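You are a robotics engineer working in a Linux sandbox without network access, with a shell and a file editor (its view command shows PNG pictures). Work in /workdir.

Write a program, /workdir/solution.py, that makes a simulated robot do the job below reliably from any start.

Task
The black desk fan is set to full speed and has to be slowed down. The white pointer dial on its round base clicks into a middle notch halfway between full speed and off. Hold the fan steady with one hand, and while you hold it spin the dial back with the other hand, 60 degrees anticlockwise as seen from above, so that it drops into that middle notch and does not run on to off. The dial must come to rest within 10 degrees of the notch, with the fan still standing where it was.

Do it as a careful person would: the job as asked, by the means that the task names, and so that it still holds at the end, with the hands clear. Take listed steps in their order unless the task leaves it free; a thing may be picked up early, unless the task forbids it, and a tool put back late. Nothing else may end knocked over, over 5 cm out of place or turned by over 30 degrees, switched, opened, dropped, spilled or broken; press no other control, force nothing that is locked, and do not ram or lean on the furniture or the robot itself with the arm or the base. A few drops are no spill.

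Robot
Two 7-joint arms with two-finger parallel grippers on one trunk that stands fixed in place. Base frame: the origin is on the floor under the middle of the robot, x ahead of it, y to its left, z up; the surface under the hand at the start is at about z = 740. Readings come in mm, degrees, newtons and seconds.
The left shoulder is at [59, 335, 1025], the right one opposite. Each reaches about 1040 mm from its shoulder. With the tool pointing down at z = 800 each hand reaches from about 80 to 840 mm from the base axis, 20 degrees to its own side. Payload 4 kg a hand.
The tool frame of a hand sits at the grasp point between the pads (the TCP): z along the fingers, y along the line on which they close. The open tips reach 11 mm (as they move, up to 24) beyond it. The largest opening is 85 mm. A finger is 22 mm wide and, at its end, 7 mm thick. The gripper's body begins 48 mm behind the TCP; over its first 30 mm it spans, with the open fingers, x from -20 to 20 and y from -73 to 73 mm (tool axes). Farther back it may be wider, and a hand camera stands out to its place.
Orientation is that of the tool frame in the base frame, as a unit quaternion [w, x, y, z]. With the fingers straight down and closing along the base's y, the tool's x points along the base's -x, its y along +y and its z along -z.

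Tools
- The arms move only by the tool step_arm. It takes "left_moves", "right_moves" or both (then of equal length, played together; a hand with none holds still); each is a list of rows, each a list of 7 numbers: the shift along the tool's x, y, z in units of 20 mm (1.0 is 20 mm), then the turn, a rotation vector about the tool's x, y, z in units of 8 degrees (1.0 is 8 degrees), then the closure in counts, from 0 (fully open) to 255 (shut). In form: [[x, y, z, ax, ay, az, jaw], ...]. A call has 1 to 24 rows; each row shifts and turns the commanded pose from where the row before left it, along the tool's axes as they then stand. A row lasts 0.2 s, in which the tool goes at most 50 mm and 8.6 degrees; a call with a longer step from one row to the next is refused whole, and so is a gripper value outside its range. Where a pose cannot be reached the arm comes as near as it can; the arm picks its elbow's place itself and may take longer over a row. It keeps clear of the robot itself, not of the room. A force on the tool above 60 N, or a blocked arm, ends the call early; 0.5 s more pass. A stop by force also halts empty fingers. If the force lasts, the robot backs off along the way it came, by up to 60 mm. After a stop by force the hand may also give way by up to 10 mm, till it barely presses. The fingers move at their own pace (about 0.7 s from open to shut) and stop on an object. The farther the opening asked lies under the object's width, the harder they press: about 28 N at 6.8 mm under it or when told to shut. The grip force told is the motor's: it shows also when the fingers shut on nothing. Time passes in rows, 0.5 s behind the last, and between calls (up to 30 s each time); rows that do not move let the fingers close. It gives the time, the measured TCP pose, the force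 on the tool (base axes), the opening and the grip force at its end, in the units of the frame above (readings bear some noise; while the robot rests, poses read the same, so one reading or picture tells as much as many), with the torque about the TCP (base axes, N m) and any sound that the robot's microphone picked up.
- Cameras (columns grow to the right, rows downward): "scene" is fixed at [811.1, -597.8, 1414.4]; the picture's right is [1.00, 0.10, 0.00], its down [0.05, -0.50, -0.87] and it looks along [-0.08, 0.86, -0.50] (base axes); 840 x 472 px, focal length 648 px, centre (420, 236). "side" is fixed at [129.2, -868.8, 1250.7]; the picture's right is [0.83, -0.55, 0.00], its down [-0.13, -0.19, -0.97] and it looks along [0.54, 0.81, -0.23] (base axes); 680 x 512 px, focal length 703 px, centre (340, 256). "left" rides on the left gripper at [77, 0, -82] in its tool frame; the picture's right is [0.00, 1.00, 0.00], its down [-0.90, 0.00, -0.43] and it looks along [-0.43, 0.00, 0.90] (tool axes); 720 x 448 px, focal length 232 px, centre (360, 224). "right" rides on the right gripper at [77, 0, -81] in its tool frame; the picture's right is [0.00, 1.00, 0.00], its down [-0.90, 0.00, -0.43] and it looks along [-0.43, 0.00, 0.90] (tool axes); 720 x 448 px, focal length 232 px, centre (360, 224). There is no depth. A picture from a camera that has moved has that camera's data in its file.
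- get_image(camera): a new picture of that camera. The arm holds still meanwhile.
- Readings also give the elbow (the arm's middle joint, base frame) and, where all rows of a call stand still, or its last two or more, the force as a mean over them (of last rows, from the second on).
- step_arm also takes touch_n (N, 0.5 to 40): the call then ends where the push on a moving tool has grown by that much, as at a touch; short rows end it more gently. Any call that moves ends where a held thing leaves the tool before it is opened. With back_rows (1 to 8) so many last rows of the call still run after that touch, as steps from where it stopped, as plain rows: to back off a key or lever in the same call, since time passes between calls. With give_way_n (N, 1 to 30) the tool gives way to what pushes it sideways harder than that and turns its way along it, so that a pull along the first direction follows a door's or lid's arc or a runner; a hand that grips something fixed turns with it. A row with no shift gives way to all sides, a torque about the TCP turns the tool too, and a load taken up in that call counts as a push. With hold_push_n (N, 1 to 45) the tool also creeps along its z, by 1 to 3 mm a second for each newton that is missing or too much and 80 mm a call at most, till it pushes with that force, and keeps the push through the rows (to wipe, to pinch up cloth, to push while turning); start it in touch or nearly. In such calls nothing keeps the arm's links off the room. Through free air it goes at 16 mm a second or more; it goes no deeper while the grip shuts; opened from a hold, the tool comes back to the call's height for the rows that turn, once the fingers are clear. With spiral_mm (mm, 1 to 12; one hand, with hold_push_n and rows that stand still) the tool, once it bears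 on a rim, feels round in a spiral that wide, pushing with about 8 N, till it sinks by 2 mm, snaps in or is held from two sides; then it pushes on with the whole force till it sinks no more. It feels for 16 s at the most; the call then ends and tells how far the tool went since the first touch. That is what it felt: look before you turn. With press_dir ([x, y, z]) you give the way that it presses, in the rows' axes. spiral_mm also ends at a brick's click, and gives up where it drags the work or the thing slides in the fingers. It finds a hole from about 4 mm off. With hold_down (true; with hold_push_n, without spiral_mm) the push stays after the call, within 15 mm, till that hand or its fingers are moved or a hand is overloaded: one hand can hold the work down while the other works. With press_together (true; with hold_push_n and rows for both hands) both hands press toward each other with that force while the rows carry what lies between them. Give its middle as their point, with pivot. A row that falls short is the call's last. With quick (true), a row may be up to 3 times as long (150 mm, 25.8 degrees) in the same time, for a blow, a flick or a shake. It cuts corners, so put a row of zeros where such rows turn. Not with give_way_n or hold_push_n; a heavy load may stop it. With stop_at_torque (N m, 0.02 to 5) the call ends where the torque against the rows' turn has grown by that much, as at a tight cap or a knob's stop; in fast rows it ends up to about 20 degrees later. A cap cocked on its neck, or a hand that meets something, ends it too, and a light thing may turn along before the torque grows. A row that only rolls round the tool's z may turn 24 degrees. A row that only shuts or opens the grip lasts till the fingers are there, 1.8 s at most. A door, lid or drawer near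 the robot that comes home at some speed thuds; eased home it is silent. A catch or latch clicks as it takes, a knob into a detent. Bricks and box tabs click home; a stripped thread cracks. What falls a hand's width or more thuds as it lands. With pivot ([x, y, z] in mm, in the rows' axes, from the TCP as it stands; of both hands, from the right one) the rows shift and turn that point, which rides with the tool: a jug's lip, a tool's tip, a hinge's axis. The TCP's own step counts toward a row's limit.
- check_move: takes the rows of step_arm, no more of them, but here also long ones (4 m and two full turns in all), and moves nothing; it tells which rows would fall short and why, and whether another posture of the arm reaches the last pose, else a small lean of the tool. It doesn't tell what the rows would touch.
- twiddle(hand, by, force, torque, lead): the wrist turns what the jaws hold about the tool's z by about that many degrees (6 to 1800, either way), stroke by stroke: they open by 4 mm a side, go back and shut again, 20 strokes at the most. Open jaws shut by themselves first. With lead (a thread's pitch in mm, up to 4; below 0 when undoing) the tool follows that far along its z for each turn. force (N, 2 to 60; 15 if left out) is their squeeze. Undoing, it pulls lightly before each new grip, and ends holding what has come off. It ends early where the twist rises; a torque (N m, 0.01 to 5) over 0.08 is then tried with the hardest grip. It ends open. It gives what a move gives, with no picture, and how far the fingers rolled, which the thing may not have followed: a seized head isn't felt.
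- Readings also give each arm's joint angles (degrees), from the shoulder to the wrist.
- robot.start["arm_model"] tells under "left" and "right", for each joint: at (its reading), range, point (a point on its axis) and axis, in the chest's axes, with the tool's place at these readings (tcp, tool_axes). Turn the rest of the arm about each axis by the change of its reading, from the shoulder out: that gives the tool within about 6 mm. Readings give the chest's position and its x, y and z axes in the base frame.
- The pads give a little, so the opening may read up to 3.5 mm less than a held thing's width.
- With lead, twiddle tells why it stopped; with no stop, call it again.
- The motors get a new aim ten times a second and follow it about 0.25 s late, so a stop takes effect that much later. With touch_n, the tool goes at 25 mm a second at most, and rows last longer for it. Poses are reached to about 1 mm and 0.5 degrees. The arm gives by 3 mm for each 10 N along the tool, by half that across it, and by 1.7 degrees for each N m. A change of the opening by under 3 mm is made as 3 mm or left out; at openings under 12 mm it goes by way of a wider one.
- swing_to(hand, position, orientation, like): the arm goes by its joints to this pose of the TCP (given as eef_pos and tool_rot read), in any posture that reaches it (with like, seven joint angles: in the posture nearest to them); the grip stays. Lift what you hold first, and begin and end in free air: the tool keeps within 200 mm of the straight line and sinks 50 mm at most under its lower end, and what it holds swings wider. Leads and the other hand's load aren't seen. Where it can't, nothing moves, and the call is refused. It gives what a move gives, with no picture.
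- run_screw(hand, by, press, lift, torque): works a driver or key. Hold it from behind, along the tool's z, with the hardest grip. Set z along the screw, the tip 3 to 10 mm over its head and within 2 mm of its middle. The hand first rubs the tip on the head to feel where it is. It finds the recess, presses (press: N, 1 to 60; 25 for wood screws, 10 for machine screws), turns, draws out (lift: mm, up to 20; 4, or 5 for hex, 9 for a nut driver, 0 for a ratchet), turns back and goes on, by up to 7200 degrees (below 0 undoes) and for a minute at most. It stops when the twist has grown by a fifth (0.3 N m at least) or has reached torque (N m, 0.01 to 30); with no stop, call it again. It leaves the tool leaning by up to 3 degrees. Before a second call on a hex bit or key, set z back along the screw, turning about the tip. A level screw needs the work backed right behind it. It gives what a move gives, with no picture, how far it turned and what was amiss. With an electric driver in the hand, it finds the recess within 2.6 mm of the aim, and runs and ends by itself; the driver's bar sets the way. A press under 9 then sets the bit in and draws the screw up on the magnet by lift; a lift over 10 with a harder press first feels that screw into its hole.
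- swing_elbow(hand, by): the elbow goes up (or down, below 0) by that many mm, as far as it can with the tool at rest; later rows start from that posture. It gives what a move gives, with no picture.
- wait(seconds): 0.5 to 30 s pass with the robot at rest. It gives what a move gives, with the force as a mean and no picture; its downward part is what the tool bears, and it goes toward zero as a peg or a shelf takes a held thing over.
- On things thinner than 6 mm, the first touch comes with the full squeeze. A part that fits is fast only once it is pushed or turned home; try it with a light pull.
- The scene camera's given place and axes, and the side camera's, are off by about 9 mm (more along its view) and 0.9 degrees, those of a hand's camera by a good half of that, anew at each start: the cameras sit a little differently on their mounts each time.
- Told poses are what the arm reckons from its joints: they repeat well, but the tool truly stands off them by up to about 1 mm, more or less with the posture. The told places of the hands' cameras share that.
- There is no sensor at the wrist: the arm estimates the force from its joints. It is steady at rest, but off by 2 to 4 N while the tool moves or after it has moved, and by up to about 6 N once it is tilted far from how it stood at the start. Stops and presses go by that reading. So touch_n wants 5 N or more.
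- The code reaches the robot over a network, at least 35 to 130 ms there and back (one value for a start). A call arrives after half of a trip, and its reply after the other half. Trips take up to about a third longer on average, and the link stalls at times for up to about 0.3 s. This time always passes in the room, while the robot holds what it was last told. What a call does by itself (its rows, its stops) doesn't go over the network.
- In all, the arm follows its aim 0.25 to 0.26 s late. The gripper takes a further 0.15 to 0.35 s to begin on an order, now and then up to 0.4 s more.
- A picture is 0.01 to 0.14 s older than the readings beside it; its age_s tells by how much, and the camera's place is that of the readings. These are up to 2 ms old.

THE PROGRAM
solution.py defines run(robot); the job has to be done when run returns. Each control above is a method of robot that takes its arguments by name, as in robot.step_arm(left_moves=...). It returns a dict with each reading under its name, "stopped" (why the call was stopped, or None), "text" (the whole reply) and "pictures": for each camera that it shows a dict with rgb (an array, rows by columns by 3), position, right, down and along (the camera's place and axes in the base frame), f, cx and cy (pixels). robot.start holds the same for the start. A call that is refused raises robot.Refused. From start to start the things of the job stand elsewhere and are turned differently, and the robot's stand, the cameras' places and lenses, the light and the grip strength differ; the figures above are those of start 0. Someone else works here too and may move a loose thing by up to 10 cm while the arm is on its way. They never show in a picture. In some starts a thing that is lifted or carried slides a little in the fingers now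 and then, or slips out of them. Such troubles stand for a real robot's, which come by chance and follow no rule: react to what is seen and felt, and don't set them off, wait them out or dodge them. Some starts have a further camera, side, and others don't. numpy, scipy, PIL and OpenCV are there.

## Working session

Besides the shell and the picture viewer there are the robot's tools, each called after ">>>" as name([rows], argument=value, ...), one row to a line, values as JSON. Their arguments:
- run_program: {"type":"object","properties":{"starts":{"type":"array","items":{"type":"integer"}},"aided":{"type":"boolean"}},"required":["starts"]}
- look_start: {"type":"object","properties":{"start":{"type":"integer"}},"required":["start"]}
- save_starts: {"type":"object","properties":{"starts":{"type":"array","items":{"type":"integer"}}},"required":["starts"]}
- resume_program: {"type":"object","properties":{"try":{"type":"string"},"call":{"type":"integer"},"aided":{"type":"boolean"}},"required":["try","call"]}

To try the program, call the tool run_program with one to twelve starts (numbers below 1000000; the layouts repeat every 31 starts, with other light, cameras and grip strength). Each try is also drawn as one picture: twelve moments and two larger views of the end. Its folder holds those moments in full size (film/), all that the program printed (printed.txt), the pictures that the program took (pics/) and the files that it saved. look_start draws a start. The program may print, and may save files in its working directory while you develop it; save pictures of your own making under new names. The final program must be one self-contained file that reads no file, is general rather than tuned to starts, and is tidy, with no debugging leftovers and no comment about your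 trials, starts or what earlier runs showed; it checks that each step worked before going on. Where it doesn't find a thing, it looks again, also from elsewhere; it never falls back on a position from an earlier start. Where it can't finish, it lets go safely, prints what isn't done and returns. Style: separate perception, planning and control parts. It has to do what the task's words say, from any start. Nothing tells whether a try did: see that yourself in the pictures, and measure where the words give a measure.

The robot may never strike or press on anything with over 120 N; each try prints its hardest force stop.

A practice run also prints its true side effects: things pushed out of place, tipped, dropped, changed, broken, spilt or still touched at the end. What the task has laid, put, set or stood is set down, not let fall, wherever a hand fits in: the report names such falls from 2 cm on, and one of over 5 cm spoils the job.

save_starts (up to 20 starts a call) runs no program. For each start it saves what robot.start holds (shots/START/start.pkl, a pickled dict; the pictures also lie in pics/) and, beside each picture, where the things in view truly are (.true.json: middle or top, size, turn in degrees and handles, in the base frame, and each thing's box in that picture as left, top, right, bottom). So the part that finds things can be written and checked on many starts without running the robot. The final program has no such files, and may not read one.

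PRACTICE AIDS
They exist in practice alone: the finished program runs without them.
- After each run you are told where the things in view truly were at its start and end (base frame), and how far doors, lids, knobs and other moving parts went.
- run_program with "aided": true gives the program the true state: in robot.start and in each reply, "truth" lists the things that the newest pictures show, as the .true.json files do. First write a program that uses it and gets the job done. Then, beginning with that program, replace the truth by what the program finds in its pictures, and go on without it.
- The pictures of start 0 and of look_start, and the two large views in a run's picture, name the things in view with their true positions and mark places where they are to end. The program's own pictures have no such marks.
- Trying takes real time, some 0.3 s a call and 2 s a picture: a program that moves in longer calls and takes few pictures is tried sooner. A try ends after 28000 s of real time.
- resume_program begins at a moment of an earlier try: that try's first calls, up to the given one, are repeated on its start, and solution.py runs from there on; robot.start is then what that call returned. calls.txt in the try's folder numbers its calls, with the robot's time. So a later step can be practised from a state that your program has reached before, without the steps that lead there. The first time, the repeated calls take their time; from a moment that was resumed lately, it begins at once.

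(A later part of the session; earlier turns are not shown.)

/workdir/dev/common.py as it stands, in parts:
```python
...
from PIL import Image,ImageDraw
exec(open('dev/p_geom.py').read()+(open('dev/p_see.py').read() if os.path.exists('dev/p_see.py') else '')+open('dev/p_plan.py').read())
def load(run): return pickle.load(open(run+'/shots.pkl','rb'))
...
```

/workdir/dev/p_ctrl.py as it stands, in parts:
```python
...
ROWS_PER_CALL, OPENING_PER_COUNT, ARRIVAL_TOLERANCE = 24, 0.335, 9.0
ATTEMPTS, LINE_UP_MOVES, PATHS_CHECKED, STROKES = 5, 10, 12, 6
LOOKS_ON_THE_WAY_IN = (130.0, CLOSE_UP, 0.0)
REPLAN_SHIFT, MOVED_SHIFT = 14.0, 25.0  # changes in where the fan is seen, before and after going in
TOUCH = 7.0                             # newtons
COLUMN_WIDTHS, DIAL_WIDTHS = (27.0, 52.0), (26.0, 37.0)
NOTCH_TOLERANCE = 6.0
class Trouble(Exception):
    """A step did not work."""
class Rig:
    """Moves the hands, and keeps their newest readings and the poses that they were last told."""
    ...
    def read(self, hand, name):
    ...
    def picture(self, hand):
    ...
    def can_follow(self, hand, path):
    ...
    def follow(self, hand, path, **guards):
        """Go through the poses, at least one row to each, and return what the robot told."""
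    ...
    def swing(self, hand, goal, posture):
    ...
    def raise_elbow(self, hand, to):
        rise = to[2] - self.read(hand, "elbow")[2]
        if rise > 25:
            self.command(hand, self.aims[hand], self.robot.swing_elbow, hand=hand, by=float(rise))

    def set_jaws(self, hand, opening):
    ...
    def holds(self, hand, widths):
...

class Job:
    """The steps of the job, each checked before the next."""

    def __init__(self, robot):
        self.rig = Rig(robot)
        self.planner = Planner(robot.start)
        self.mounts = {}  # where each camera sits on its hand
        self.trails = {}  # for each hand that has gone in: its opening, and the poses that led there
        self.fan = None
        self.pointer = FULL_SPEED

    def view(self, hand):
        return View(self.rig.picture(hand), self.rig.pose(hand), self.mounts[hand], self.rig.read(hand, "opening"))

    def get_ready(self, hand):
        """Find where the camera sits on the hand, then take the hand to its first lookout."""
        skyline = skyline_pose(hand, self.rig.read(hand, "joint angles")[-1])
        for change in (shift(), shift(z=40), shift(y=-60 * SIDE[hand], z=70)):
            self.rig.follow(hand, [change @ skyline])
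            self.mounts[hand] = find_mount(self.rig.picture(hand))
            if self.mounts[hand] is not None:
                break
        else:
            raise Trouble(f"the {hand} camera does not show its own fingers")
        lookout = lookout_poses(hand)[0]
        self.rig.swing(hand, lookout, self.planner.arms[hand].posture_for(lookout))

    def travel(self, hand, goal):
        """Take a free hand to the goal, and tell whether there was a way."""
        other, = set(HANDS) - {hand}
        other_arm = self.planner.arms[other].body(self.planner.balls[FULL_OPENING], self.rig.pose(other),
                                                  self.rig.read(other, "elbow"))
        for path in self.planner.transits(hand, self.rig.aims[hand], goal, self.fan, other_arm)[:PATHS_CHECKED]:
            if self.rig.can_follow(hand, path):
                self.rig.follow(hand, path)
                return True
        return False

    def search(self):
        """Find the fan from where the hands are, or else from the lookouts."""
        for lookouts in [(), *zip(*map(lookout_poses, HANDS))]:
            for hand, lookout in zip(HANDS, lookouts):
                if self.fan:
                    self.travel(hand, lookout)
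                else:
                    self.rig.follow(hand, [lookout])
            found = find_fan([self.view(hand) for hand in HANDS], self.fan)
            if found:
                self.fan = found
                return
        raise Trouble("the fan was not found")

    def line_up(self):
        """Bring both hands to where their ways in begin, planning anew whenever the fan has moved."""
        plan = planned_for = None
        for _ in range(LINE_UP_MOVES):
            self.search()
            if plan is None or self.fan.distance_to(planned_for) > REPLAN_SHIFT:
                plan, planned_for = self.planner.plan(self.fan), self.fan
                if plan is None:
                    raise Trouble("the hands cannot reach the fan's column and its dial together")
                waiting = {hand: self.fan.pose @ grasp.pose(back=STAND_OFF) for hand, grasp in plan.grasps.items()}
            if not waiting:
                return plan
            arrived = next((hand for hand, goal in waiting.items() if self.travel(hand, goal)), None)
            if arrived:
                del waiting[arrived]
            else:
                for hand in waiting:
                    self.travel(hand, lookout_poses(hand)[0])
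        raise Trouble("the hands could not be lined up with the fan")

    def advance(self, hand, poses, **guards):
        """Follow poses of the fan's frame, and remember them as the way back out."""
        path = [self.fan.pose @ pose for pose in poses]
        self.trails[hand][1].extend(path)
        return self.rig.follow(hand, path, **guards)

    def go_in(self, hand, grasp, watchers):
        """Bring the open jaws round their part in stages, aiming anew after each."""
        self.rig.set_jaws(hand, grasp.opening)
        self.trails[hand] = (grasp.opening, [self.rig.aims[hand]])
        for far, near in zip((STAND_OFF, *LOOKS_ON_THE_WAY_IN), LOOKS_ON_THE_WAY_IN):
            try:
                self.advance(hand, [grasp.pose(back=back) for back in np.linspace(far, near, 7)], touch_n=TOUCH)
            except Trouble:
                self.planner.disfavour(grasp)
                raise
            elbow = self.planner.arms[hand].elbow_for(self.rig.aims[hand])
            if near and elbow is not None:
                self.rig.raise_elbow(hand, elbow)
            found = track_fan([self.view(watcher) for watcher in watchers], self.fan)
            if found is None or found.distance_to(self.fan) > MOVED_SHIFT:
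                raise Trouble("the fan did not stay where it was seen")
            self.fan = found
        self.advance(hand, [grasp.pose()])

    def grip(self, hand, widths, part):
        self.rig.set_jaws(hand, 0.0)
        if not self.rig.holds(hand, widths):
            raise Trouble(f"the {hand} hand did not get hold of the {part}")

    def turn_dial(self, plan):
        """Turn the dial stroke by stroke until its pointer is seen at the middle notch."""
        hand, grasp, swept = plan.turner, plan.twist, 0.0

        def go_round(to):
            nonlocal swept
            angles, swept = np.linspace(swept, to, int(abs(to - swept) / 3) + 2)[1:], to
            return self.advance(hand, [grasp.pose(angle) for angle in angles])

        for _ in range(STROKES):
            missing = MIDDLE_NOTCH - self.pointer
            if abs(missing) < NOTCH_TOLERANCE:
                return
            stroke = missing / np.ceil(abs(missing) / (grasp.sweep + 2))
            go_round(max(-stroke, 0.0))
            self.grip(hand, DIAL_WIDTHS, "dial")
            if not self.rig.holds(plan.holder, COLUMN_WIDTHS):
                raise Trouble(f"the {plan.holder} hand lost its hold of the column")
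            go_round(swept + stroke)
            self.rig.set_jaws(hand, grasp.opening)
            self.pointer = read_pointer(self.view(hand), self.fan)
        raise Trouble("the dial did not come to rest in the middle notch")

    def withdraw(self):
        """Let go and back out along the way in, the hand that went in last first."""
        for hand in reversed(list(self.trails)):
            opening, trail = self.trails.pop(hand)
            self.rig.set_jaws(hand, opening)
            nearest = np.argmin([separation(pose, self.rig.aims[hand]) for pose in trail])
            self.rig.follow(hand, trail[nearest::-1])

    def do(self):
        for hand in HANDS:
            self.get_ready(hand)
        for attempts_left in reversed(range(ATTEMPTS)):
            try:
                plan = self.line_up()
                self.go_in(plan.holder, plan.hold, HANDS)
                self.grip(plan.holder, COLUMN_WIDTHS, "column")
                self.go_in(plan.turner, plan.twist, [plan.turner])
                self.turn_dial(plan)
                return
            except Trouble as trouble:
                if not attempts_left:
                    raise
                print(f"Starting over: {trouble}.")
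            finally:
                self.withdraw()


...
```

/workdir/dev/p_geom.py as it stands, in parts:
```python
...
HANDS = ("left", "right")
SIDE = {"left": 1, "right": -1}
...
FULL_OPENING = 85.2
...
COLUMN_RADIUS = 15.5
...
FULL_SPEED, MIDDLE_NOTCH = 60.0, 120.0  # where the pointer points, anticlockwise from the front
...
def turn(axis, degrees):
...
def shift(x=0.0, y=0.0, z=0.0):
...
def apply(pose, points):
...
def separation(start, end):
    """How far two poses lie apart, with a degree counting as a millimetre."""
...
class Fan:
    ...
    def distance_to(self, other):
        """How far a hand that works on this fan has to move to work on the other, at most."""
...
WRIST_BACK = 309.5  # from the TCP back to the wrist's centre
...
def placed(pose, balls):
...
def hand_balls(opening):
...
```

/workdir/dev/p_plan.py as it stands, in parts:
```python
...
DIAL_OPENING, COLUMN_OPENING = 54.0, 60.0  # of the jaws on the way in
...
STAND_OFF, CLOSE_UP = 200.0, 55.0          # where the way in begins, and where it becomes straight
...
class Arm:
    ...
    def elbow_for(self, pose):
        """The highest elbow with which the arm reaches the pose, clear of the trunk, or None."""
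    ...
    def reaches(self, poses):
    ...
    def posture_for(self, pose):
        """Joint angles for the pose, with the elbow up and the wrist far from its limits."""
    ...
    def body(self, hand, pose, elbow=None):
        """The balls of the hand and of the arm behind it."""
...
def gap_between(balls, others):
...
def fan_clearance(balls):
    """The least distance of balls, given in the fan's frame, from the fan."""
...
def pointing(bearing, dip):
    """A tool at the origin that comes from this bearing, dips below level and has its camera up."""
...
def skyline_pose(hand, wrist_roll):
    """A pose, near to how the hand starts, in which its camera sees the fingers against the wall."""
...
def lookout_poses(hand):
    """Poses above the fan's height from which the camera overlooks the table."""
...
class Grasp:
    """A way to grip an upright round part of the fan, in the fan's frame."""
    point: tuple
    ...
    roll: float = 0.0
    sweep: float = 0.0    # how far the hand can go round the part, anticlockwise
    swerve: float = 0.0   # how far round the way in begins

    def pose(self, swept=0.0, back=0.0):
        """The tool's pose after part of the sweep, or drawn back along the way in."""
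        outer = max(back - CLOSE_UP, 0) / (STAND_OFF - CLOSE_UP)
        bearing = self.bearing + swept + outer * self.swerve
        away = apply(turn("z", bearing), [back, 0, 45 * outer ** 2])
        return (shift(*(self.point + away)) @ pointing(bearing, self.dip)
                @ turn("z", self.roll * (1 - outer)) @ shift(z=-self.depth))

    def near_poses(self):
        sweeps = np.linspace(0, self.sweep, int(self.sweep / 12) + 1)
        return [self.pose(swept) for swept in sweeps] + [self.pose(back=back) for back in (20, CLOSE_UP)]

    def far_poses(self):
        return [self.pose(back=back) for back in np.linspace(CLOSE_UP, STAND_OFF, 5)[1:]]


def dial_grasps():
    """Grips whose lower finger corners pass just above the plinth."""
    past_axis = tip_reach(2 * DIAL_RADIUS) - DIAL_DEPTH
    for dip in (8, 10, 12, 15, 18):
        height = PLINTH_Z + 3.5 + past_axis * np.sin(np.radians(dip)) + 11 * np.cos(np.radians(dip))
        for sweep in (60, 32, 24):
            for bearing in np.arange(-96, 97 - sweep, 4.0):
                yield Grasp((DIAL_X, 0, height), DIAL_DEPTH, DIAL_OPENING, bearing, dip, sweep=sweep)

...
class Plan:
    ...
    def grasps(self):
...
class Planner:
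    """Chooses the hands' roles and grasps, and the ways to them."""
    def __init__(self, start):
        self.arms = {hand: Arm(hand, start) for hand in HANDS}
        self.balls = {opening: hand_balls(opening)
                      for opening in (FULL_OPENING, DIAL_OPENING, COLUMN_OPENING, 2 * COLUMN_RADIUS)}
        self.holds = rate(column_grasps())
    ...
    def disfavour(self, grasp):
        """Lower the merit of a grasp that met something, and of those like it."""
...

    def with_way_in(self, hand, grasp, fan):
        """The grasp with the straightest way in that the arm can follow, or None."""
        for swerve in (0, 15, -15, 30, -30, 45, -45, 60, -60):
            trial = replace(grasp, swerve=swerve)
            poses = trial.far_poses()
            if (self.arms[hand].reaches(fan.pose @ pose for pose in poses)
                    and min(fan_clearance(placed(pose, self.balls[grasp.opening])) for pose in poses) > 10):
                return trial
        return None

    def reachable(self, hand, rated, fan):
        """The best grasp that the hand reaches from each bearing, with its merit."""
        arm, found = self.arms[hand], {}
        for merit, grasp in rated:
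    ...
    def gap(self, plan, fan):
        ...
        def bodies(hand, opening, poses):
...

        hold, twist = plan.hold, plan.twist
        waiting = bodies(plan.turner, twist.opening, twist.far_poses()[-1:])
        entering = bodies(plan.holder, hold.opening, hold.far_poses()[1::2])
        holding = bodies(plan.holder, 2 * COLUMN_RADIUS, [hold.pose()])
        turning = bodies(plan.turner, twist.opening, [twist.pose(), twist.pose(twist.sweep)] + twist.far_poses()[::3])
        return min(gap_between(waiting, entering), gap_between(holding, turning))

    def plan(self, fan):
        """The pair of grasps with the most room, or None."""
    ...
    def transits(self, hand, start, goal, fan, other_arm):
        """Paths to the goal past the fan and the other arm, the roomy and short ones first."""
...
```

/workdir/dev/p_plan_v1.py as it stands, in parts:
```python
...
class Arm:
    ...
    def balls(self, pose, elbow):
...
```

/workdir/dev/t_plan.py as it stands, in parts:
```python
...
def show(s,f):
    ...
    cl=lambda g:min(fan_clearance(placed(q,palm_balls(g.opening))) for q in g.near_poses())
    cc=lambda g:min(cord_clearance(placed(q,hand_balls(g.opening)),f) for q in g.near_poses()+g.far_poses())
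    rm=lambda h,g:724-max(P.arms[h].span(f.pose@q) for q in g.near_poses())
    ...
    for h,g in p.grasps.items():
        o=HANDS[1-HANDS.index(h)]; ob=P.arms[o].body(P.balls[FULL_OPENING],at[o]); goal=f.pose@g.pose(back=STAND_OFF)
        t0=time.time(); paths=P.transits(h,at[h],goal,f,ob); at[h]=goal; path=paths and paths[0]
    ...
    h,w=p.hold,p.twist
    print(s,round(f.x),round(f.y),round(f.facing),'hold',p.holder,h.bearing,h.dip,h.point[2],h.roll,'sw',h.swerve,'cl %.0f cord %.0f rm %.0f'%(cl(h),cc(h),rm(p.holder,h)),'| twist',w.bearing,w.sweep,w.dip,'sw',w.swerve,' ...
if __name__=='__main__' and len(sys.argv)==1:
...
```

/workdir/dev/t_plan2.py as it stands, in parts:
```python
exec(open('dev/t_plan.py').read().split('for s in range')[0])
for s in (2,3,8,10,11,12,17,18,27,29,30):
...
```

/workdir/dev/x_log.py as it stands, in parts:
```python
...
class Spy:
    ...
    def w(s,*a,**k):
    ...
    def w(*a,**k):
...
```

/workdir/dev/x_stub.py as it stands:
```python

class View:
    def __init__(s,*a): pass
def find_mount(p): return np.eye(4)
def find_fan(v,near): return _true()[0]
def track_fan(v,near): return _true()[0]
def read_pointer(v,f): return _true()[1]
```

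```bash
cd /workdir; python - <<'E'
s=open('dev/p_plan.py').read()
old=s[s.index('    sweep: float = 0.0 '):s.index('def dial_grasps')]
new='''    sweep: float = 0.0    # how far the hand can go round the part, anticlockwise
    entry: float = 0.0    # the end of the sweep at which the way in arrives
    swerve: float = 0.0   # how far round from there the way in begins

    def pose(self, swept, back=0.0):
        """The tool's pose at part of the sweep, drawn back from the part if asked."""
        outer = max(back - CLOSE_UP, 0) / (STAND_OFF - CLOSE_UP)
        bearing = self.bearing + swept + outer * self.swerve
        away = apply(turn("z", bearing), [back, 0, 45 * outer ** 2])
        return (shift(*(self.point + away)) @ pointing(bearing, self.dip)
                @ turn("z", self.roll * (1 - outer)) @ shift(z=-self.depth))

    def arc(self, start, end, step=3.0):
        return [self.pose(swept) for swept in np.linspace(start, end, int(np.ceil(abs(end - start) / step)) + 1)]

    def way_in(self, far=STAND_OFF, near=CLOSE_UP, count=5):
        return [self.pose(self.entry, back) for back in np.linspace(far, near, count)]

    def way_out(self):
        return self.arc(self.sweep - self.entry, self.entry) + self.way_in(near=0.0, count=11)[-2::-1]

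    def near_poses(self):
        return self.arc(0, self.sweep, 12) + [self.pose(end, back) for end in {0, self.sweep} for back in (20, CLOSE_UP)]


'''
s=s.replace(old,new)
old=s[s.index('    def with_way_in'):s.index('    def reachable')]
new='''    def with_way_in(self, hand, grasp, fan):
        """The grasp with the straightest way in from the hand's own side, or None."""
        ends = sorted({0.0, grasp.sweep})[::SIDE[hand]]
        for entry, swerve in product(ends, (0, 15, -15, 30, -30, 45, -45, 60, -60)):
            trial = replace(grasp, entry=entry, swerve=swerve)
            poses = trial.way_in()[:-1]
            if (SIDE[hand] * apply(fan.pose @ poses[0], [0, 0, -WRIST_BACK])[1] > 60
                    and self.arms[hand].reaches(fan.pose @ pose for pose in poses)
                    and min(fan_clearance(placed(pose, self.balls[grasp.opening])) for pose in poses) > 10):
                return trial
        return None

'''
s=s.replace(old,new)
old=s[s.index('        hold, twist = plan.hold, plan.twist'):s.index('    def plan(')]
new='''        hold, twist = plan.hold, plan.twist
        waiting = bodies(plan.turner, twist.opening, twist.way_in()[:1])
        entering = bodies(plan.holder, hold.opening, hold.way_in(count=3))
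        holding = bodies(plan.holder, hold.opening, [hold.pose(0)])
        turning = bodies(plan.turner, twist.opening, twist.arc(0, twist.sweep, 60) + twist.way_in(count=3))
        return min(gap_between(waiting, entering), gap_between(holding, turning))

'''
s=s.replace(old,new)
s=s.replace('''        self.balls = {opening: hand_balls(opening)
                      for opening in (FULL_OPENING, DIAL_OPENING, COLUMN_OPENING, 2 * COLUMN_RADIUS)}''','''        self.balls = {opening: hand_balls(opening) for opening in (FULL_OPENING, DIAL_OPENING, COLUMN_OPENING)}''')
open('dev/p_plan.py','w').write(s)
s=open('dev/t_plan.py').read()
s=s.replace("g.far_poses()","g.way_in()").replace("g.pose(back=STAND_OFF)","g.way_in()[0]").replace("w.dip,'sw'","w.dip,'en',w.entry,'sw'")
open('dev/t_plan.py','w').write(s)
E
python dev/t_plan.py | cut -c1-230; python dev/t_plan.py x | cut -c1-230
```

```text
1.6929359436035156 524 452
left 507.79250049685197 [ 318.  598. 1374.] [-73.  11. -32.  92. 127. -83. -81.]
left 660.9874609207602 [ 526.  612. 1402.] [-35.  34.  -9.  52. 130. -98. -90.]
left 506.9139081154868 [ 349.  389. 1437.] [  42.   -6.   48.   95.  148.  -54. -128.]
right 515.6257857643217 [ 333. -598. 1374.] [-68.  12. -29.  91. 128. -87. -78.]
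right 670.3388011284298 [ 551. -591. 1402.] [ -31.   36.   -8.   48.  130. -101.  -90.]
right 521.0109059741427 [ 375. -380. 1437.] [ -72.    5.  -68.   89.  145.  -59. -120.]
8 781 95 74 hold right 140.0 0 100 0.0 sw 0 cl 29 cord 12 rm 172 | twist 32.0 32 12 en 0.0 sw 15 cl 14 cord 37 rm 39 gap 24 t 1.9 [[122, 122, 31, 19, 1179, 0.7], [126, 149, 15, 15, 1168, 0.3]]
27 909 30 74 hold right 152.0 0 108 0.0 sw 0 cl 22 cord 12 rm 59 | twist 52.0 32 8 en 0.0 sw 0 cl 8 cord 20 rm 19 gap 22 t 1.7 [[111, 111, 30, 17, 1176, 0.6], [146, 146, 22, 17, 1173, 0.4]]
22 859 48 98 hold right 140.0 0 108 0.0 sw 0 cl 27 cord 1 rm 61 | twist 16.0 32 15 en 0.0 sw 0 cl 17 cord 54 rm 41 gap 34 t 1.5 [[117, 117, 29, 17, 1176, 0.6], [174, 179, 16, 16, 1171, 0.4]]
25 822 -3 100 hold right 128.0 0 108 0.0 sw 0 cl 22 cord 9 rm 141 | twist 8.0 32 18 en 0.0 sw 0 cl 19 cord 63 rm 54 gap 34 t 1.7 [[127, 127, 30, 16, 1174, 0.3], [182, 183, 21, 16, 1171, 0.2]]
16 797 78 103 hold right 132.0 0 108 0.0 sw 0 cl 23 cord 6 rm 124 | twist 0.0 60 12 en 0.0 sw 15 cl 15 cord 43 rm 42 gap 23 t 1.0 [[123, 123, 30, 17, 1176, 0.3], [164, 180, 15, 15, 1168, 0.1]]
5 772 31 129 hold right 116.0 0 108 0.0 sw 0 cl 17 cord 12 rm 116 | twist -36.0 60 18 en 0.0 sw 0 cl 19 cord 75 rm 49 gap 38 t 0.9 [[115, 115, 23, 16, 1174, 0.2], [159, 159, 15, 17, 1173, 0.2]]
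19 775 64 145 hold right 108.0 0 100 0.0 sw 0 cl 17 cord 7 rm 69 | twist -40.0 60 18 en 0.0 sw 0 cl 19 cord 75 rm 123 gap 31 t 0.9 [[110, 110, 23, 17, 1175, 0.2], [143, 155, 15, 15, 1169, 0.1]]
0 834 67 149 hold right 104.0 5 90 8.0 sw 0 cl 18 cord 11 rm 16 | twist -40.0 60 18 en 0.0 sw 0 cl 19 cord 75 rm 89 gap 27 t 1.2 [[111, 111, 23, 18, 1177, 0.5], [151, 155, 16, 16, 1171, 0.4]]
15 842 58 154 hold right 92.0 3 85 16.0 sw 0 cl 17 cord 9 rm 39 | twist -52.0 60 15 en 0.0 sw 0 cl 17 cord 77 rm 46 gap 21 t 2.1 [[102, 102, 29, 18, 1176, 0.7], [137, 144, 15, 17, 1173, 0.4]]
2 754 29 157 hold right 104.0 5 90 8.0 sw 0 cl 18 cord 6 rm 56 | twist -40.0 60 18 en 0.0 sw 0 cl 19 cord 75 rm 211 gap 27 t 1.8 [[105, 111, 22, 17, 1175, 0.5], [151, 155, 22, 14, 1166, 0.4]]
13 786 53 171 hold right 88.0 0 90 16.0 sw 0 cl 14 cord 6 rm 27 | twist -52.0 60 15 en 0.0 sw 0 cl 17 cord 77 rm 192 gap 22 t 1.3 [[98, 98, 23, 18, 1177, 0.3], [139, 144, 22, 14, 1165, 0.2]]
23 789 81 172 hold right 88.0 0 90 16.0 sw 0 cl 14 cord 6 rm 15 | twist -52.0 60 15 en 0.0 sw 0 cl 17 cord 77 rm 193 gap 22 t 1.1 [[98, 98, 23, 19, 1178, 0.4], [134, 144, 22, 14, 1165, 0.3]]
14 789 100 173 hold right 88.0 0 90 16.0 sw 0 cl 14 cord 6 rm 7 | twist -52.0 60 15 en 0.0 sw 0 cl 17 cord 77 rm 197 gap 22 t 1.3 [[98, 98, 27, 19, 1178, 0.3], [130, 144, 22, 14, 1165, 0.3]]
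1 787 26 177 hold right 84.0 0 90 16.0 sw 0 cl 11 cord 8 rm 18 | twist -60.0 60 12 en 0.0 sw 0 cl 15 cord 79 rm 179 gap 23 t 1.2 [[97, 97, 22, 19, 1191, 0.3], [137, 138, 22, 15, 1168, 0.3]]
3 726 100 191 hold left -100.0 3 85 -8.0 sw 15 cl 17 cord 84 rm 25 | twist -16.0 60 18 en 60 sw 0 cl 18 cord 59 rm 169 gap 20 t 2.1 [[99, 99, 15, 16, 1172, 0.2], [151, 151, 31, 15, 1169, 0.3]]
28 771 87 201 hold left -104.0 0 90 -0.0 sw 0 cl 16 cord 84 rm 19 | twist -16.0 60 18 en 60 sw 0 cl 18 cord 59 rm 173 gap 21 t 1.7 [[108, 112, 14, 19, 1178, 0.2], [151, 151, 30, 15, 1169, 0.4]]
20 774 134 202 hold left -104.0 0 90 -0.0 sw 15 cl 16 cord 84 rm 13 | twist -16.0 60 18 en 60 sw 0 cl 18 cord 59 rm 154 gap 21 t 2.3 [[99, 99, 14, 16, 1172, 0.3], [151, 151, 30, 16, 1171, 0.6]]
10 563 17 208 hold left -136.0 3 85 -0.0 sw 0 cl 20 cord 68 rm 76 | twist 28.0 32 12 en 32 sw 0 cl 15 cord 43 rm 257 gap 29 t 2.3 [[123, 133, 22, 19, 1178, 0.6], [138, 138, 22, 15, 1168, 0.4]]
26 761 132 218 hold left -108.0 0 90 -0.0 sw 0 cl 19 cord 82 rm 93 | twist -20.0 60 18 en 60 sw 0 cl 19 cord 63 rm 110 gap 22 t 1.9 [[115, 115, 13, 17, 1175, 0.2], [155, 155, 29, 16, 1171, 0.3]]
30 711 118 231 hold left -108.0 0 90 -0.0 sw 0 cl 19 cord 82 rm 206 | twist -20.0 60 18 en 60 sw 0 cl 19 cord 63 rm 87 gap 22 t 3.0 [[115, 115, 21, 15, 1170, 0.4], [155, 155, 23, 17, 1173, 0.2]]
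9 887 73 235 hold left -108.0 0 90 -0.0 sw 0 cl 19 cord 82 rm 60 | twist -20.0 32 18 en 32 sw 0 cl 19 cord 76 rm 37 gap 22 t 1.8 [[115, 115, 22, 17, 1175, 0.5], [181, 181, 23, 17, 1173, 0.5]]
29 584 68 242 hold left -164.0 3 85 -0.0 sw 0 cl 20 cord 62 rm 86 | twist -40.0 60 18 en 60 sw 0 cl 19 cord 75 rm 252 gap 25 t 5.0 [[109, 122, 15, 18, 1176, 0.4], [172, 174, 23, 14, 1166, 0.4]]
21 726 134 259 hold left -164.0 3 85 -0.0 sw 15 cl 20 cord 62 rm 42 | twist -52.0 60 15 en 60 sw 0 cl 17 cord 77 rm 62 gap 25 t 1.3 [[126, 126, 12, 16, 1172, 0.1], [183, 183, 23, 18, 1175, 0.2]]
11 700 48 262 hold left -172.0 3 85 -0.0 sw 0 cl 20 cord 62 rm 52 | twist -52.0 60 15 en 60 sw 0 cl 17 cord 77 rm 73 gap 29 t 0.9 [[121, 122, 16, 18, 1176, 0.3], [183, 183, 22, 17, 1173, 0.4]]
17 906 93 262 hold left -144.0 5 90 -0.0 sw 0 cl 28 cord 68 rm 7 | twist -60.0 32 12 en 32 sw 0 cl 15 cord 89 rm 43 gap 18 t 1.9 [[124, 124, 21, 17, 1175, 0.2], [168, 168, 29, 17, 1173, 0.3]]
4 718 167 264 hold left -164.0 3 85 -0.0 sw 15 cl 20 cord 62 rm 71 | twist -52.0 60 15 en 60 sw 0 cl 17 cord 76 rm 33 gap 25 t 1.0 [[125, 126, 12, 15, 1170, 0.2], [183, 183, 29, 18, 1175, 0.3]]
12 850 96 275 hold left -160.0 3 85 -0.0 sw 0 cl 20 cord 62 rm 42 | twist -64.0 32 10 en 32 sw 0 cl 14 cord 83 rm 44 gap 23 t 0.8 [[117, 122, 20, 17, 1174, 0.3], [165, 165, 28, 17, 1173, 0.5]]
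6 699 150 277 hold left -164.0 3 85 -0.0 sw 0 cl 20 cord 62 rm 167 | twist -64.0 60 12 en 60 sw 0 cl 14 cord 74 rm 31 gap 25 t 1.3 [[121, 122, 12, 15, 1170, 0.2], [183, 183, 23, 19, 1177, 0.3]]
7 772 15 281 hold left -180.0 3 85 -0.0 sw 0 cl 20 cord 59 rm 47 | twist -52.0 32 15 en 32 sw 0 cl 17 cord 74 rm 31 gap 33 t 0.8 [[113, 123, 21, 18, 1176, 0.3], [158, 175, 21, 17, 1173, 0.2]]
24 745 140 282 hold left -172.0 3 85 -0.0 sw 0 cl 20 cord 62 rm 110 | twist -52.0 32 15 en 32 sw 0 cl 17 cord 73 rm 44 gap 29 t 1.1 [[122, 122, 12, 16, 1172, 0.2], [175, 175, 23, 18, 1175, 0.4]]
18 803 26 285 hold left -176.0 3 85 -0.0 sw 0 cl 20 cord 62 rm 59 | twist -64.0 32 10 en 32 sw 0 cl 14 cord 75 rm 33 gap 29 t 1.1 [[118, 122, 21, 17, 1174, 0.3], [159, 165, 21, 17, 1173, 0.3]]
1.695634126663208 524 452
left 507.79250049685197 [ 318.  598. 1374.] [-73.  11. -32.  92. 127. -83. -81.]
left 660.9874609207602 [ 526.  612. 1402.] [-35.  34.  -9.  52. 130. -98. -90.]
left 506.9139081154868 [ 349.  389. 1437.] [  42.   -6.   48.   95.  148.  -54. -128.]
right 515.6257857643217 [ 333. -598. 1374.] [-68.  12. -29.  91. 128. -87. -78.]
right 670.3388011284298 [ 551. -591. 1402.] [ -31.   36.   -8.   48.  130. -101.  -90.]
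right 521.0109059741427 [ 375. -380. 1437.] [ -72.    5.  -68.   89.  145.  -59. -120.]
 600 30 30 hold right -156.0 0 100 -0.0 sw 0 cl 25 cord 17 rm 313 | twist 52.0 32 8 en 0.0 sw 15 cl 8 cord -14 rm 41 gap 27 t 2.1 [[108, 114, 30, 16, 1189, 0.4], [129, 135, 15, 17, 1173, 0.2]]
 600 30 45 hold right 176.0 0 100 0.0 sw 15 cl 18 cord 11 rm 341 | twist 28.0 32 12 en 0.0 sw 15 cl 15 cord 5 rm 3 gap 35 t 1.9 [[105, 113, 30, 16, 1189, 0.3], [132, 153, 15, 17, 1173, 0.2]]
 600 30 60 hold right 148.0 0 100 0.0 sw 30 cl 29 cord 11 rm 342 | twist 20.0 32 15 en 0.0 sw 0 cl 17 cord 28 rm 60 gap 28 t 2.2 [[100, 114, 30, 15, 1171, 0.3], [140, 175, 15, 18, 1175, 0.2]]
 600 30 120 hold right 120.0 0 108 0.0 sw 0 cl 19 cord 11 rm 296 | twist -44.0 60 18 en 0.0 sw 0 cl 18 cord 75 rm 105 gap 39 t 2.3 [[120, 120, 30, 15, 1171, 0.3], [146, 151, 16, 17, 1173, 0.2]]
 600 30 180 hold left -108.0 3 85 -0.0 sw 15 cl 18 cord 81 rm 40 | twist -16.0 60 18 en 60 sw 45 cl 18 cord 59 rm 222 gap 21 t 2.4 [[99, 103, 21, 17, 1174, 0.2], [109, 120, 23, 15, 1168, 0.2]]
 600 30 240 hold left -164.0 3 85 -0.0 sw 0 cl 20 cord 62 rm 64 | twist -40.0 60 18 en 60 sw 0 cl 19 cord 75 rm 250 gap 25 t 2.4 [[116, 122, 21, 19, 1178, 0.3], [165, 174, 22, 14, 1166, 0.2]]
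 600 30 300 hold left -180.0 3 85 -0.0 sw 0 cl 20 cord 59 rm 301 | twist -52.0 32 15 en 32 sw 0 cl 17 cord 50 rm 68 gap 33 t 1.7 [[123, 123, 23, 15, 1170, 0.2], [164, 175, 21, 18, 1175, 0.3]]
 600 30 315 hold left 132.0 3 85 0.0 sw 0 cl 20 cord 44 rm 130 | twist -68.0 32 10 en 32 sw 0 cl 13 cord 32 rm 53 gap 24 t 2.5 [[125, 136, 21, 17, 1174, 0.2], [149, 161, 21, 18, 1175, 0.2]]
 600 30 330 hold left 148.0 3 85 0.0 sw 0 cl 20 cord 47 rm 293 | twist -84.0 32 8 en 32 sw 0 cl 8 cord 10 rm 47 gap 23 t 2.2 [[126, 126, 22, 15, 1170, 0.4], [138, 146, 21, 19, 1177, 0.4]]
 Fan(x=750, y=130, facing=30) none 0.9847400188446045
 750 130 45 hold right -156.0 0 108 -0.0 sw 0 cl 18 cord -1 rm 100 | twist 60.0 32 8 en 0.0 sw 15 cl 6 cord -4 rm 27 gap 27 t 1.3 [[110, 110, 30, 17, 1176, 0.3], [129, 129, 12, 16, 1171, 0.2]]
 750 130 60 hold right 148.0 0 100 0.0 sw 0 cl 29 cord 11 rm 178 | twist 40.0 32 10 en 0.0 sw 30 cl 12 cord 23 rm 8 gap 23 t 1.0 [[104, 117, 27, 20, 1180, 0.5], [101, 132, 19, 15, 1168, 0.2]]
 750 130 120 hold right 120.0 0 108 0.0 sw 0 cl 19 cord 11 rm 135 | twist -24.0 60 18 en 0.0 sw 30 cl 19 cord 67 rm 55 gap 29 t 0.9 [[120, 120, 30, 17, 1176, 0.3], [184, 184, 15, 13, 1162, 0.1]]
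 750 130 180 hold left -88.0 3 85 -16.0 sw 15 cl 14 cord 88 rm 2 | twist 8.0 32 18 en 32 sw 0 cl 19 cord 63 rm 177 gap 22 t 1.4 [[97, 97, 12, 17, 1174, 0.3], [129, 155, 32, 17, 1173, 0.7]]
 750 130 240 hold left -144.0 5 90 -0.0 sw 15 cl 28 cord 68 rm 31 | twist -28.0 60 18 en 60 sw 0 cl 19 cord 70 rm 34 gap 22 t 3.5 [[135, 135, 14, 16, 1173, 0.3], [163, 163, 24, 18, 1175, 0.5]]
 750 130 300 hold left 164.0 3 85 0.0 sw 0 cl 20 cord 49 rm 75 | twist -72.0 32 10 en 32 sw 0 cl 12 cord 59 rm 26 gap 30 t 1.7 [[122, 122, 12, 17, 1174, 0.3], [156, 157, 23, 18, 1175, 0.6]]
 750 130 315 hold left 148.0 3 85 0.0 sw 0 cl 20 cord 47 rm 70 | twist -88.0 32 8 en 32 sw 0 cl 7 cord 41 rm 15 gap 21 t 1.3 [[124, 126, 12, 17, 1174, 0.1], [143, 143, 23, 19, 1177, 0.3]]
 Fan(x=750, y=130, facing=330) none 0.8817708492279053
 Fan(x=780, y=0, facing=30) none 0.8415513038635254
 780 0 45 hold right -156.0 0 108 -0.0 sw 0 cl 18 cord -1 rm 92 | twist 60.0 32 8 en 0.0 sw 0 cl 6 cord -4 rm 15 gap 27 t 1.2 [[110, 110, 22, 16, 1174, 0.3], [129, 139, 21, 18, 1175, 0.3]]
 780 0 60 hold right 148.0 0 100 0.0 sw 0 cl 29 cord 11 rm 215 | twist 40.0 32 10 en 0.0 sw 0 cl 12 cord 23 rm 3 gap 23 t 1.0 [[100, 117, 31, 18, 1177, 0.3], [135, 157, 20, 18, 1175, 0.2]]
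 780 0 120 hold right 120.0 0 108 0.0 sw 0 cl 19 cord 11 rm 134 | twist -24.0 60 18 en 0.0 sw 0 cl 19 cord 67 rm 54 gap 29 t 1.0 [[120, 120, 23, 16, 1174, 0.2], [165, 171, 21, 17, 1173, 0.2]]
 780 0 180 hold left -84.0 0 90 -16.0 sw 0 cl 11 cord 90 rm 10 | twist -4.0 60 12 en 60 sw 0 cl 15 cord 46 rm 204 gap 22 t 1.1 [[97, 97, 21, 19, 1178, 0.3], [141, 142, 29, 15, 1168, 0.3]]
 780 0 240 hold left -140.0 5 90 -0.0 sw 0 cl 29 cord 69 rm 38 | twist -36.0 60 18 en 60 sw 0 cl 19 cord 75 rm 54 gap 19 t 2.4 [[126, 127, 22, 18, 1177, 0.5], [171, 171, 21, 17, 1173, 0.4]]
 780 0 300 hold left 164.0 3 85 0.0 sw 0 cl 20 cord 49 rm 55 | twist -72.0 32 10 en 32 sw 0 cl 12 cord 59 rm 3 gap 30 t 1.8 [[120, 122, 22, 18, 1176, 0.5], [149, 157, 20, 18, 1189, 0.5]]
 780 0 315 hold left 144.0 5 90 0.0 sw 0 cl 28 cord 52 rm 33 | twist -92.0 32 8 en 32 sw 0 cl 6 cord 42 rm 14 gap 21 t 1.8 [[118, 124, 22, 18, 1177, 0.5], [129, 139, 21, 18, 1175, 0.5]]
 Fan(x=780, y=0, facing=330) none 1.356642246246338
 Fan(x=880, y=60, facing=30) none 1.4201221466064453
 Fan(x=880, y=60, facing=45) none 1.4916181564331055
 880 60 60 hold right 156.0 0 108 0.0 sw 0 cl 18 cord 14 rm 101 | twist 64.0 24 8 en 0.0 sw 0 cl 7 cord 10 rm 23 gap 21 t 1.8 [[110, 110, 31, 18, 1178, 0.7], [136, 137, 21, 17, 1173, 0.5]]
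 880 60 120 hold right 124.0 0 108 0.0 sw 0 cl 20 cord 7 rm 13 | twist -12.0 60 15 en 0.0 sw 0 cl 17 cord 54 rm 12 gap 23 t 1.4 [[125, 125, 29, 18, 1178, 0.3], [179, 181, 15, 17, 1173, 0.2]]
 880 60 180 hold left -64.0 0 82 -26.0 sw 0 cl 9 cord 81 rm 14 | twist 28.0 32 12 en 32 sw 0 cl 15 cord 43 rm 92 gap 22 t 1.2 [[100, 100, 21, 18, 1176, 0.2], [138, 138, 29, 17, 1173, 0.3]]
 880 60 240 hold left -108.0 0 90 -0.0 sw 0 cl 19 cord 82 rm 87 | twist -24.0 32 18 en 32 sw 0 cl 19 cord 76 rm 36 gap 21 t 2.0 [[115, 115, 28, 17, 1175, 0.6], [183, 183, 23, 16, 1171, 0.5]]
 880 60 300 hold left 172.0 5 90 0.0 sw 0 cl 16 cord 57 rm 3 | twist -84.0 24 8 en 24 sw 0 cl 8 cord 67 rm 3 gap 14 t 1.8 [[118, 119, 21, 18, 1177, 0.2], [139, 139, 23, 18, 1175, 0.2]]
 Fan(x=880, y=60, facing=315) none 0.8315112590789795
 Fan(x=880, y=60, facing=330) none 0.768789529800415
```

```bash
cd /workdir; python - <<'E'
s=open('dev/p_ctrl.py').read()
old=s[s.index('class Job:'):]
new='''class Job:
    """The steps of the job, each checked before the next."""

    def __init__(self, robot):
        self.rig = Rig(robot)
        self.planner = Planner(robot.start)
        self.mounts = {}  # where each camera sits on its hand
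        self.inside = {}  # the grasp of each hand that has gone in
        self.fan = None
        self.pointer = FULL_SPEED

    def view(self, hand):
        return View(self.rig.picture(hand), self.rig.pose(hand), self.mounts[hand], self.rig.read(hand, "opening"))

    def move(self, hand, path, **guards):
        """Follow a path bit by bit with the elbow kept up, and return what the robot told."""
        told = ""
        for first in range(0, len(path), POSES_PER_MOVE):
            told += self.rig.follow(hand, path[first:first + POSES_PER_MOVE], **guards)
            elbow = self.planner.arms[hand].elbow_for(self.rig.aims[hand])
            if elbow is not None:
                self.rig.raise_elbow(hand, elbow)
        return told

    def move_at_fan(self, hand, poses, **guards):
        return self.move(hand, [self.fan.pose @ pose for pose in poses], **guards)

    def get_ready(self, hand):
        """Find where the camera sits on the hand, then take the hand to its first lookout."""
        skyline = skyline_pose(hand, self.rig.read(hand, "joint angles")[-1])
        for change in (shift(), shift(z=40), shift(y=-60 * SIDE[hand], z=70)):
            self.rig.follow(hand, [change @ skyline])
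            self.mounts[hand] = find_mount(self.rig.picture(hand))
            if self.mounts[hand] is not None:
                break
        else:
            raise Trouble(f"the {hand} camera does not show its own fingers")
        lookout = lookout_poses(hand)[0]
        self.rig.swing(hand, lookout, self.planner.arms[hand].posture_for(lookout))

    def travel(self, hand, goal):
        """Take a free hand to the goal, and tell whether there was a way."""
        other, = set(HANDS) - {hand}
        other_arm = self.planner.arms[other].body(self.planner.balls[FULL_OPENING], self.rig.pose(other),
                                                  self.rig.read(other, "elbow"))
        for path in self.planner.transits(hand, self.rig.aims[hand], goal, self.fan, other_arm)[:PATHS_CHECKED]:
            if self.rig.can_follow(hand, path):
                self.move(hand, path)
                return True
        return False

    def search(self):
        """Find the fan from where the hands are, or else from the lookouts."""
        for lookouts in [(), *zip(*map(lookout_poses, HANDS))]:
            for hand, lookout in zip(HANDS, lookouts):
                if self.fan:
                    self.travel(hand, lookout)
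                else:
                    self.rig.follow(hand, [lookout])
            found = find_fan([self.view(hand) for hand in HANDS], self.fan)
            if found:
                self.fan = found
                return
        raise Trouble("the fan was not found")

    def line_up(self):
        """Bring both hands to where their ways in begin, planning anew whenever the fan has moved."""
        plan = planned_for = None
        for _ in range(LINE_UP_MOVES):
            self.search()
            if plan is None or self.fan.distance_to(planned_for) > REPLAN_SHIFT:
                plan, planned_for = self.planner.plan(self.fan), self.fan
                if plan is None:
                    raise Trouble("the hands cannot reach the fan's column and its dial together")
                waiting = {hand: self.fan.pose @ grasp.way_in()[0] for hand, grasp in plan.grasps.items()}
            if not waiting:
                return plan
            arrived = next((hand for hand, goal in waiting.items() if self.travel(hand, goal)), None)
            if arrived:
                del waiting[arrived]
            else:
                for hand in waiting:
                    self.planner.disfavour(plan.grasps[hand])
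                    self.travel(hand, lookout_poses(hand)[0])
                plan = None
        raise Trouble("the hands could not be lined up with the fan")

    def look_closely(self, *hands):
        """Check that the fan is still where it was seen, and refine its place."""
        views = [self.view(hand) for hand in hands]
        found = track_fan(views, self.fan)
        if found is None or found.distance_to(self.fan) > MOVED_SHIFT:
            raise Trouble("the fan did not stay where it was seen")
        self.fan = found
        return views

    def go_in(self, hand, grasp, watchers):
        """Bring the open jaws round their part in stages, aiming anew after each."""
        self.rig.set_jaws(hand, grasp.opening)
        self.inside[hand] = grasp
        for far, near in zip((STAND_OFF, *LOOKS_ON_THE_WAY_IN), LOOKS_ON_THE_WAY_IN):
            try:
                self.move_at_fan(hand, grasp.way_in(far, near), touch_n=TOUCH)
            except Trouble:
                self.planner.disfavour(grasp)
                raise
            self.look_closely(*watchers)

    def grip(self, hand, pose, widths, part):
        self.move_at_fan(hand, [pose])
        self.rig.set_jaws(hand, 0.0)
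        if not self.rig.holds(hand, widths):
            raise Trouble(f"the {hand} hand did not get hold of the {part}")

    def turn_dial(self, plan):
        """Hold the column, and turn the dial stroke by stroke till it is seen in the middle notch."""
        hand, grasp, swept = plan.turner, plan.twist, plan.twist.entry
        for _ in range(STROKES):
            missing = MIDDLE_NOTCH - self.pointer
            if abs(missing) < NOTCH_TOLERANCE:
                return
            stroke = missing / np.ceil(abs(missing) / (grasp.sweep + 2))
            start = max(-stroke, 0.0)
            self.move_at_fan(hand, grasp.arc(swept, start))
            if not self.rig.holds(plan.holder, COLUMN_WIDTHS):
                self.look_closely(plan.holder, hand)
                self.grip(plan.holder, plan.hold.pose(0), COLUMN_WIDTHS, "column")
            self.look_closely(hand)
            self.grip(hand, grasp.pose(start), DIAL_WIDTHS, "dial")
            swept = start + stroke
            self.move_at_fan(hand, grasp.arc(start, swept))
            self.rig.set_jaws(hand, grasp.opening)
            self.pointer = read_pointer(self.look_closely(hand)[0], self.fan)
        raise Trouble("the dial did not come to rest in the middle notch")

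    def withdraw(self):
        """Let go with both hands, and back out along the ways in."""
        leaving, self.inside = list(self.inside.items())[::-1], {}
        for hand, grasp in leaving:
            self.rig.set_jaws(hand, grasp.opening)
        for hand, grasp in leaving:
            path = [self.fan.pose @ pose for pose in grasp.way_out()]
            self.move(hand, path[np.argmin([separation(pose, self.rig.aims[hand]) for pose in path]):])

    def do(self):
        for hand in HANDS:
            self.get_ready(hand)
        for attempts_left in reversed(range(ATTEMPTS)):
            try:
                plan = self.line_up()
                self.go_in(plan.holder, plan.hold, HANDS)
                self.go_in(plan.turner, plan.twist, [plan.turner])
                self.turn_dial(plan)
                return
            except Trouble as trouble:
                if not attempts_left:
                    raise
                print(f"Starting over: {trouble}.")
            finally:
                self.withdraw()


def run(robot):
    try:
        Job(robot).do()
    except Trouble as trouble:
        print(f"The fan has not been slowed down as asked: {trouble}.")
    else:
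        print("The dial is in the middle notch, and the hands are clear.")
'''
s=s.replace(old,new)
s=s.replace("ATTEMPTS, LINE_UP_MOVES, PATHS_CHECKED, STROKES = 5, 10, 12, 6\n","ATTEMPTS, LINE_UP_MOVES, PATHS_CHECKED, STROKES = 5, 10, 12, 6\nPOSES_PER_MOVE, ELBOW_SAG = 6, 40.0\n")
s=s.replace("if rise > 25:","if rise > ELBOW_SAG:")
open('dev/p_ctrl.py','w').write(s)
E
cat dev/p_geom.py dev/x_stub.py dev/p_plan.py dev/p_ctrl.py dev/x_log.py > solution.py; python -c "import solution"
```

```text
(no output)
```

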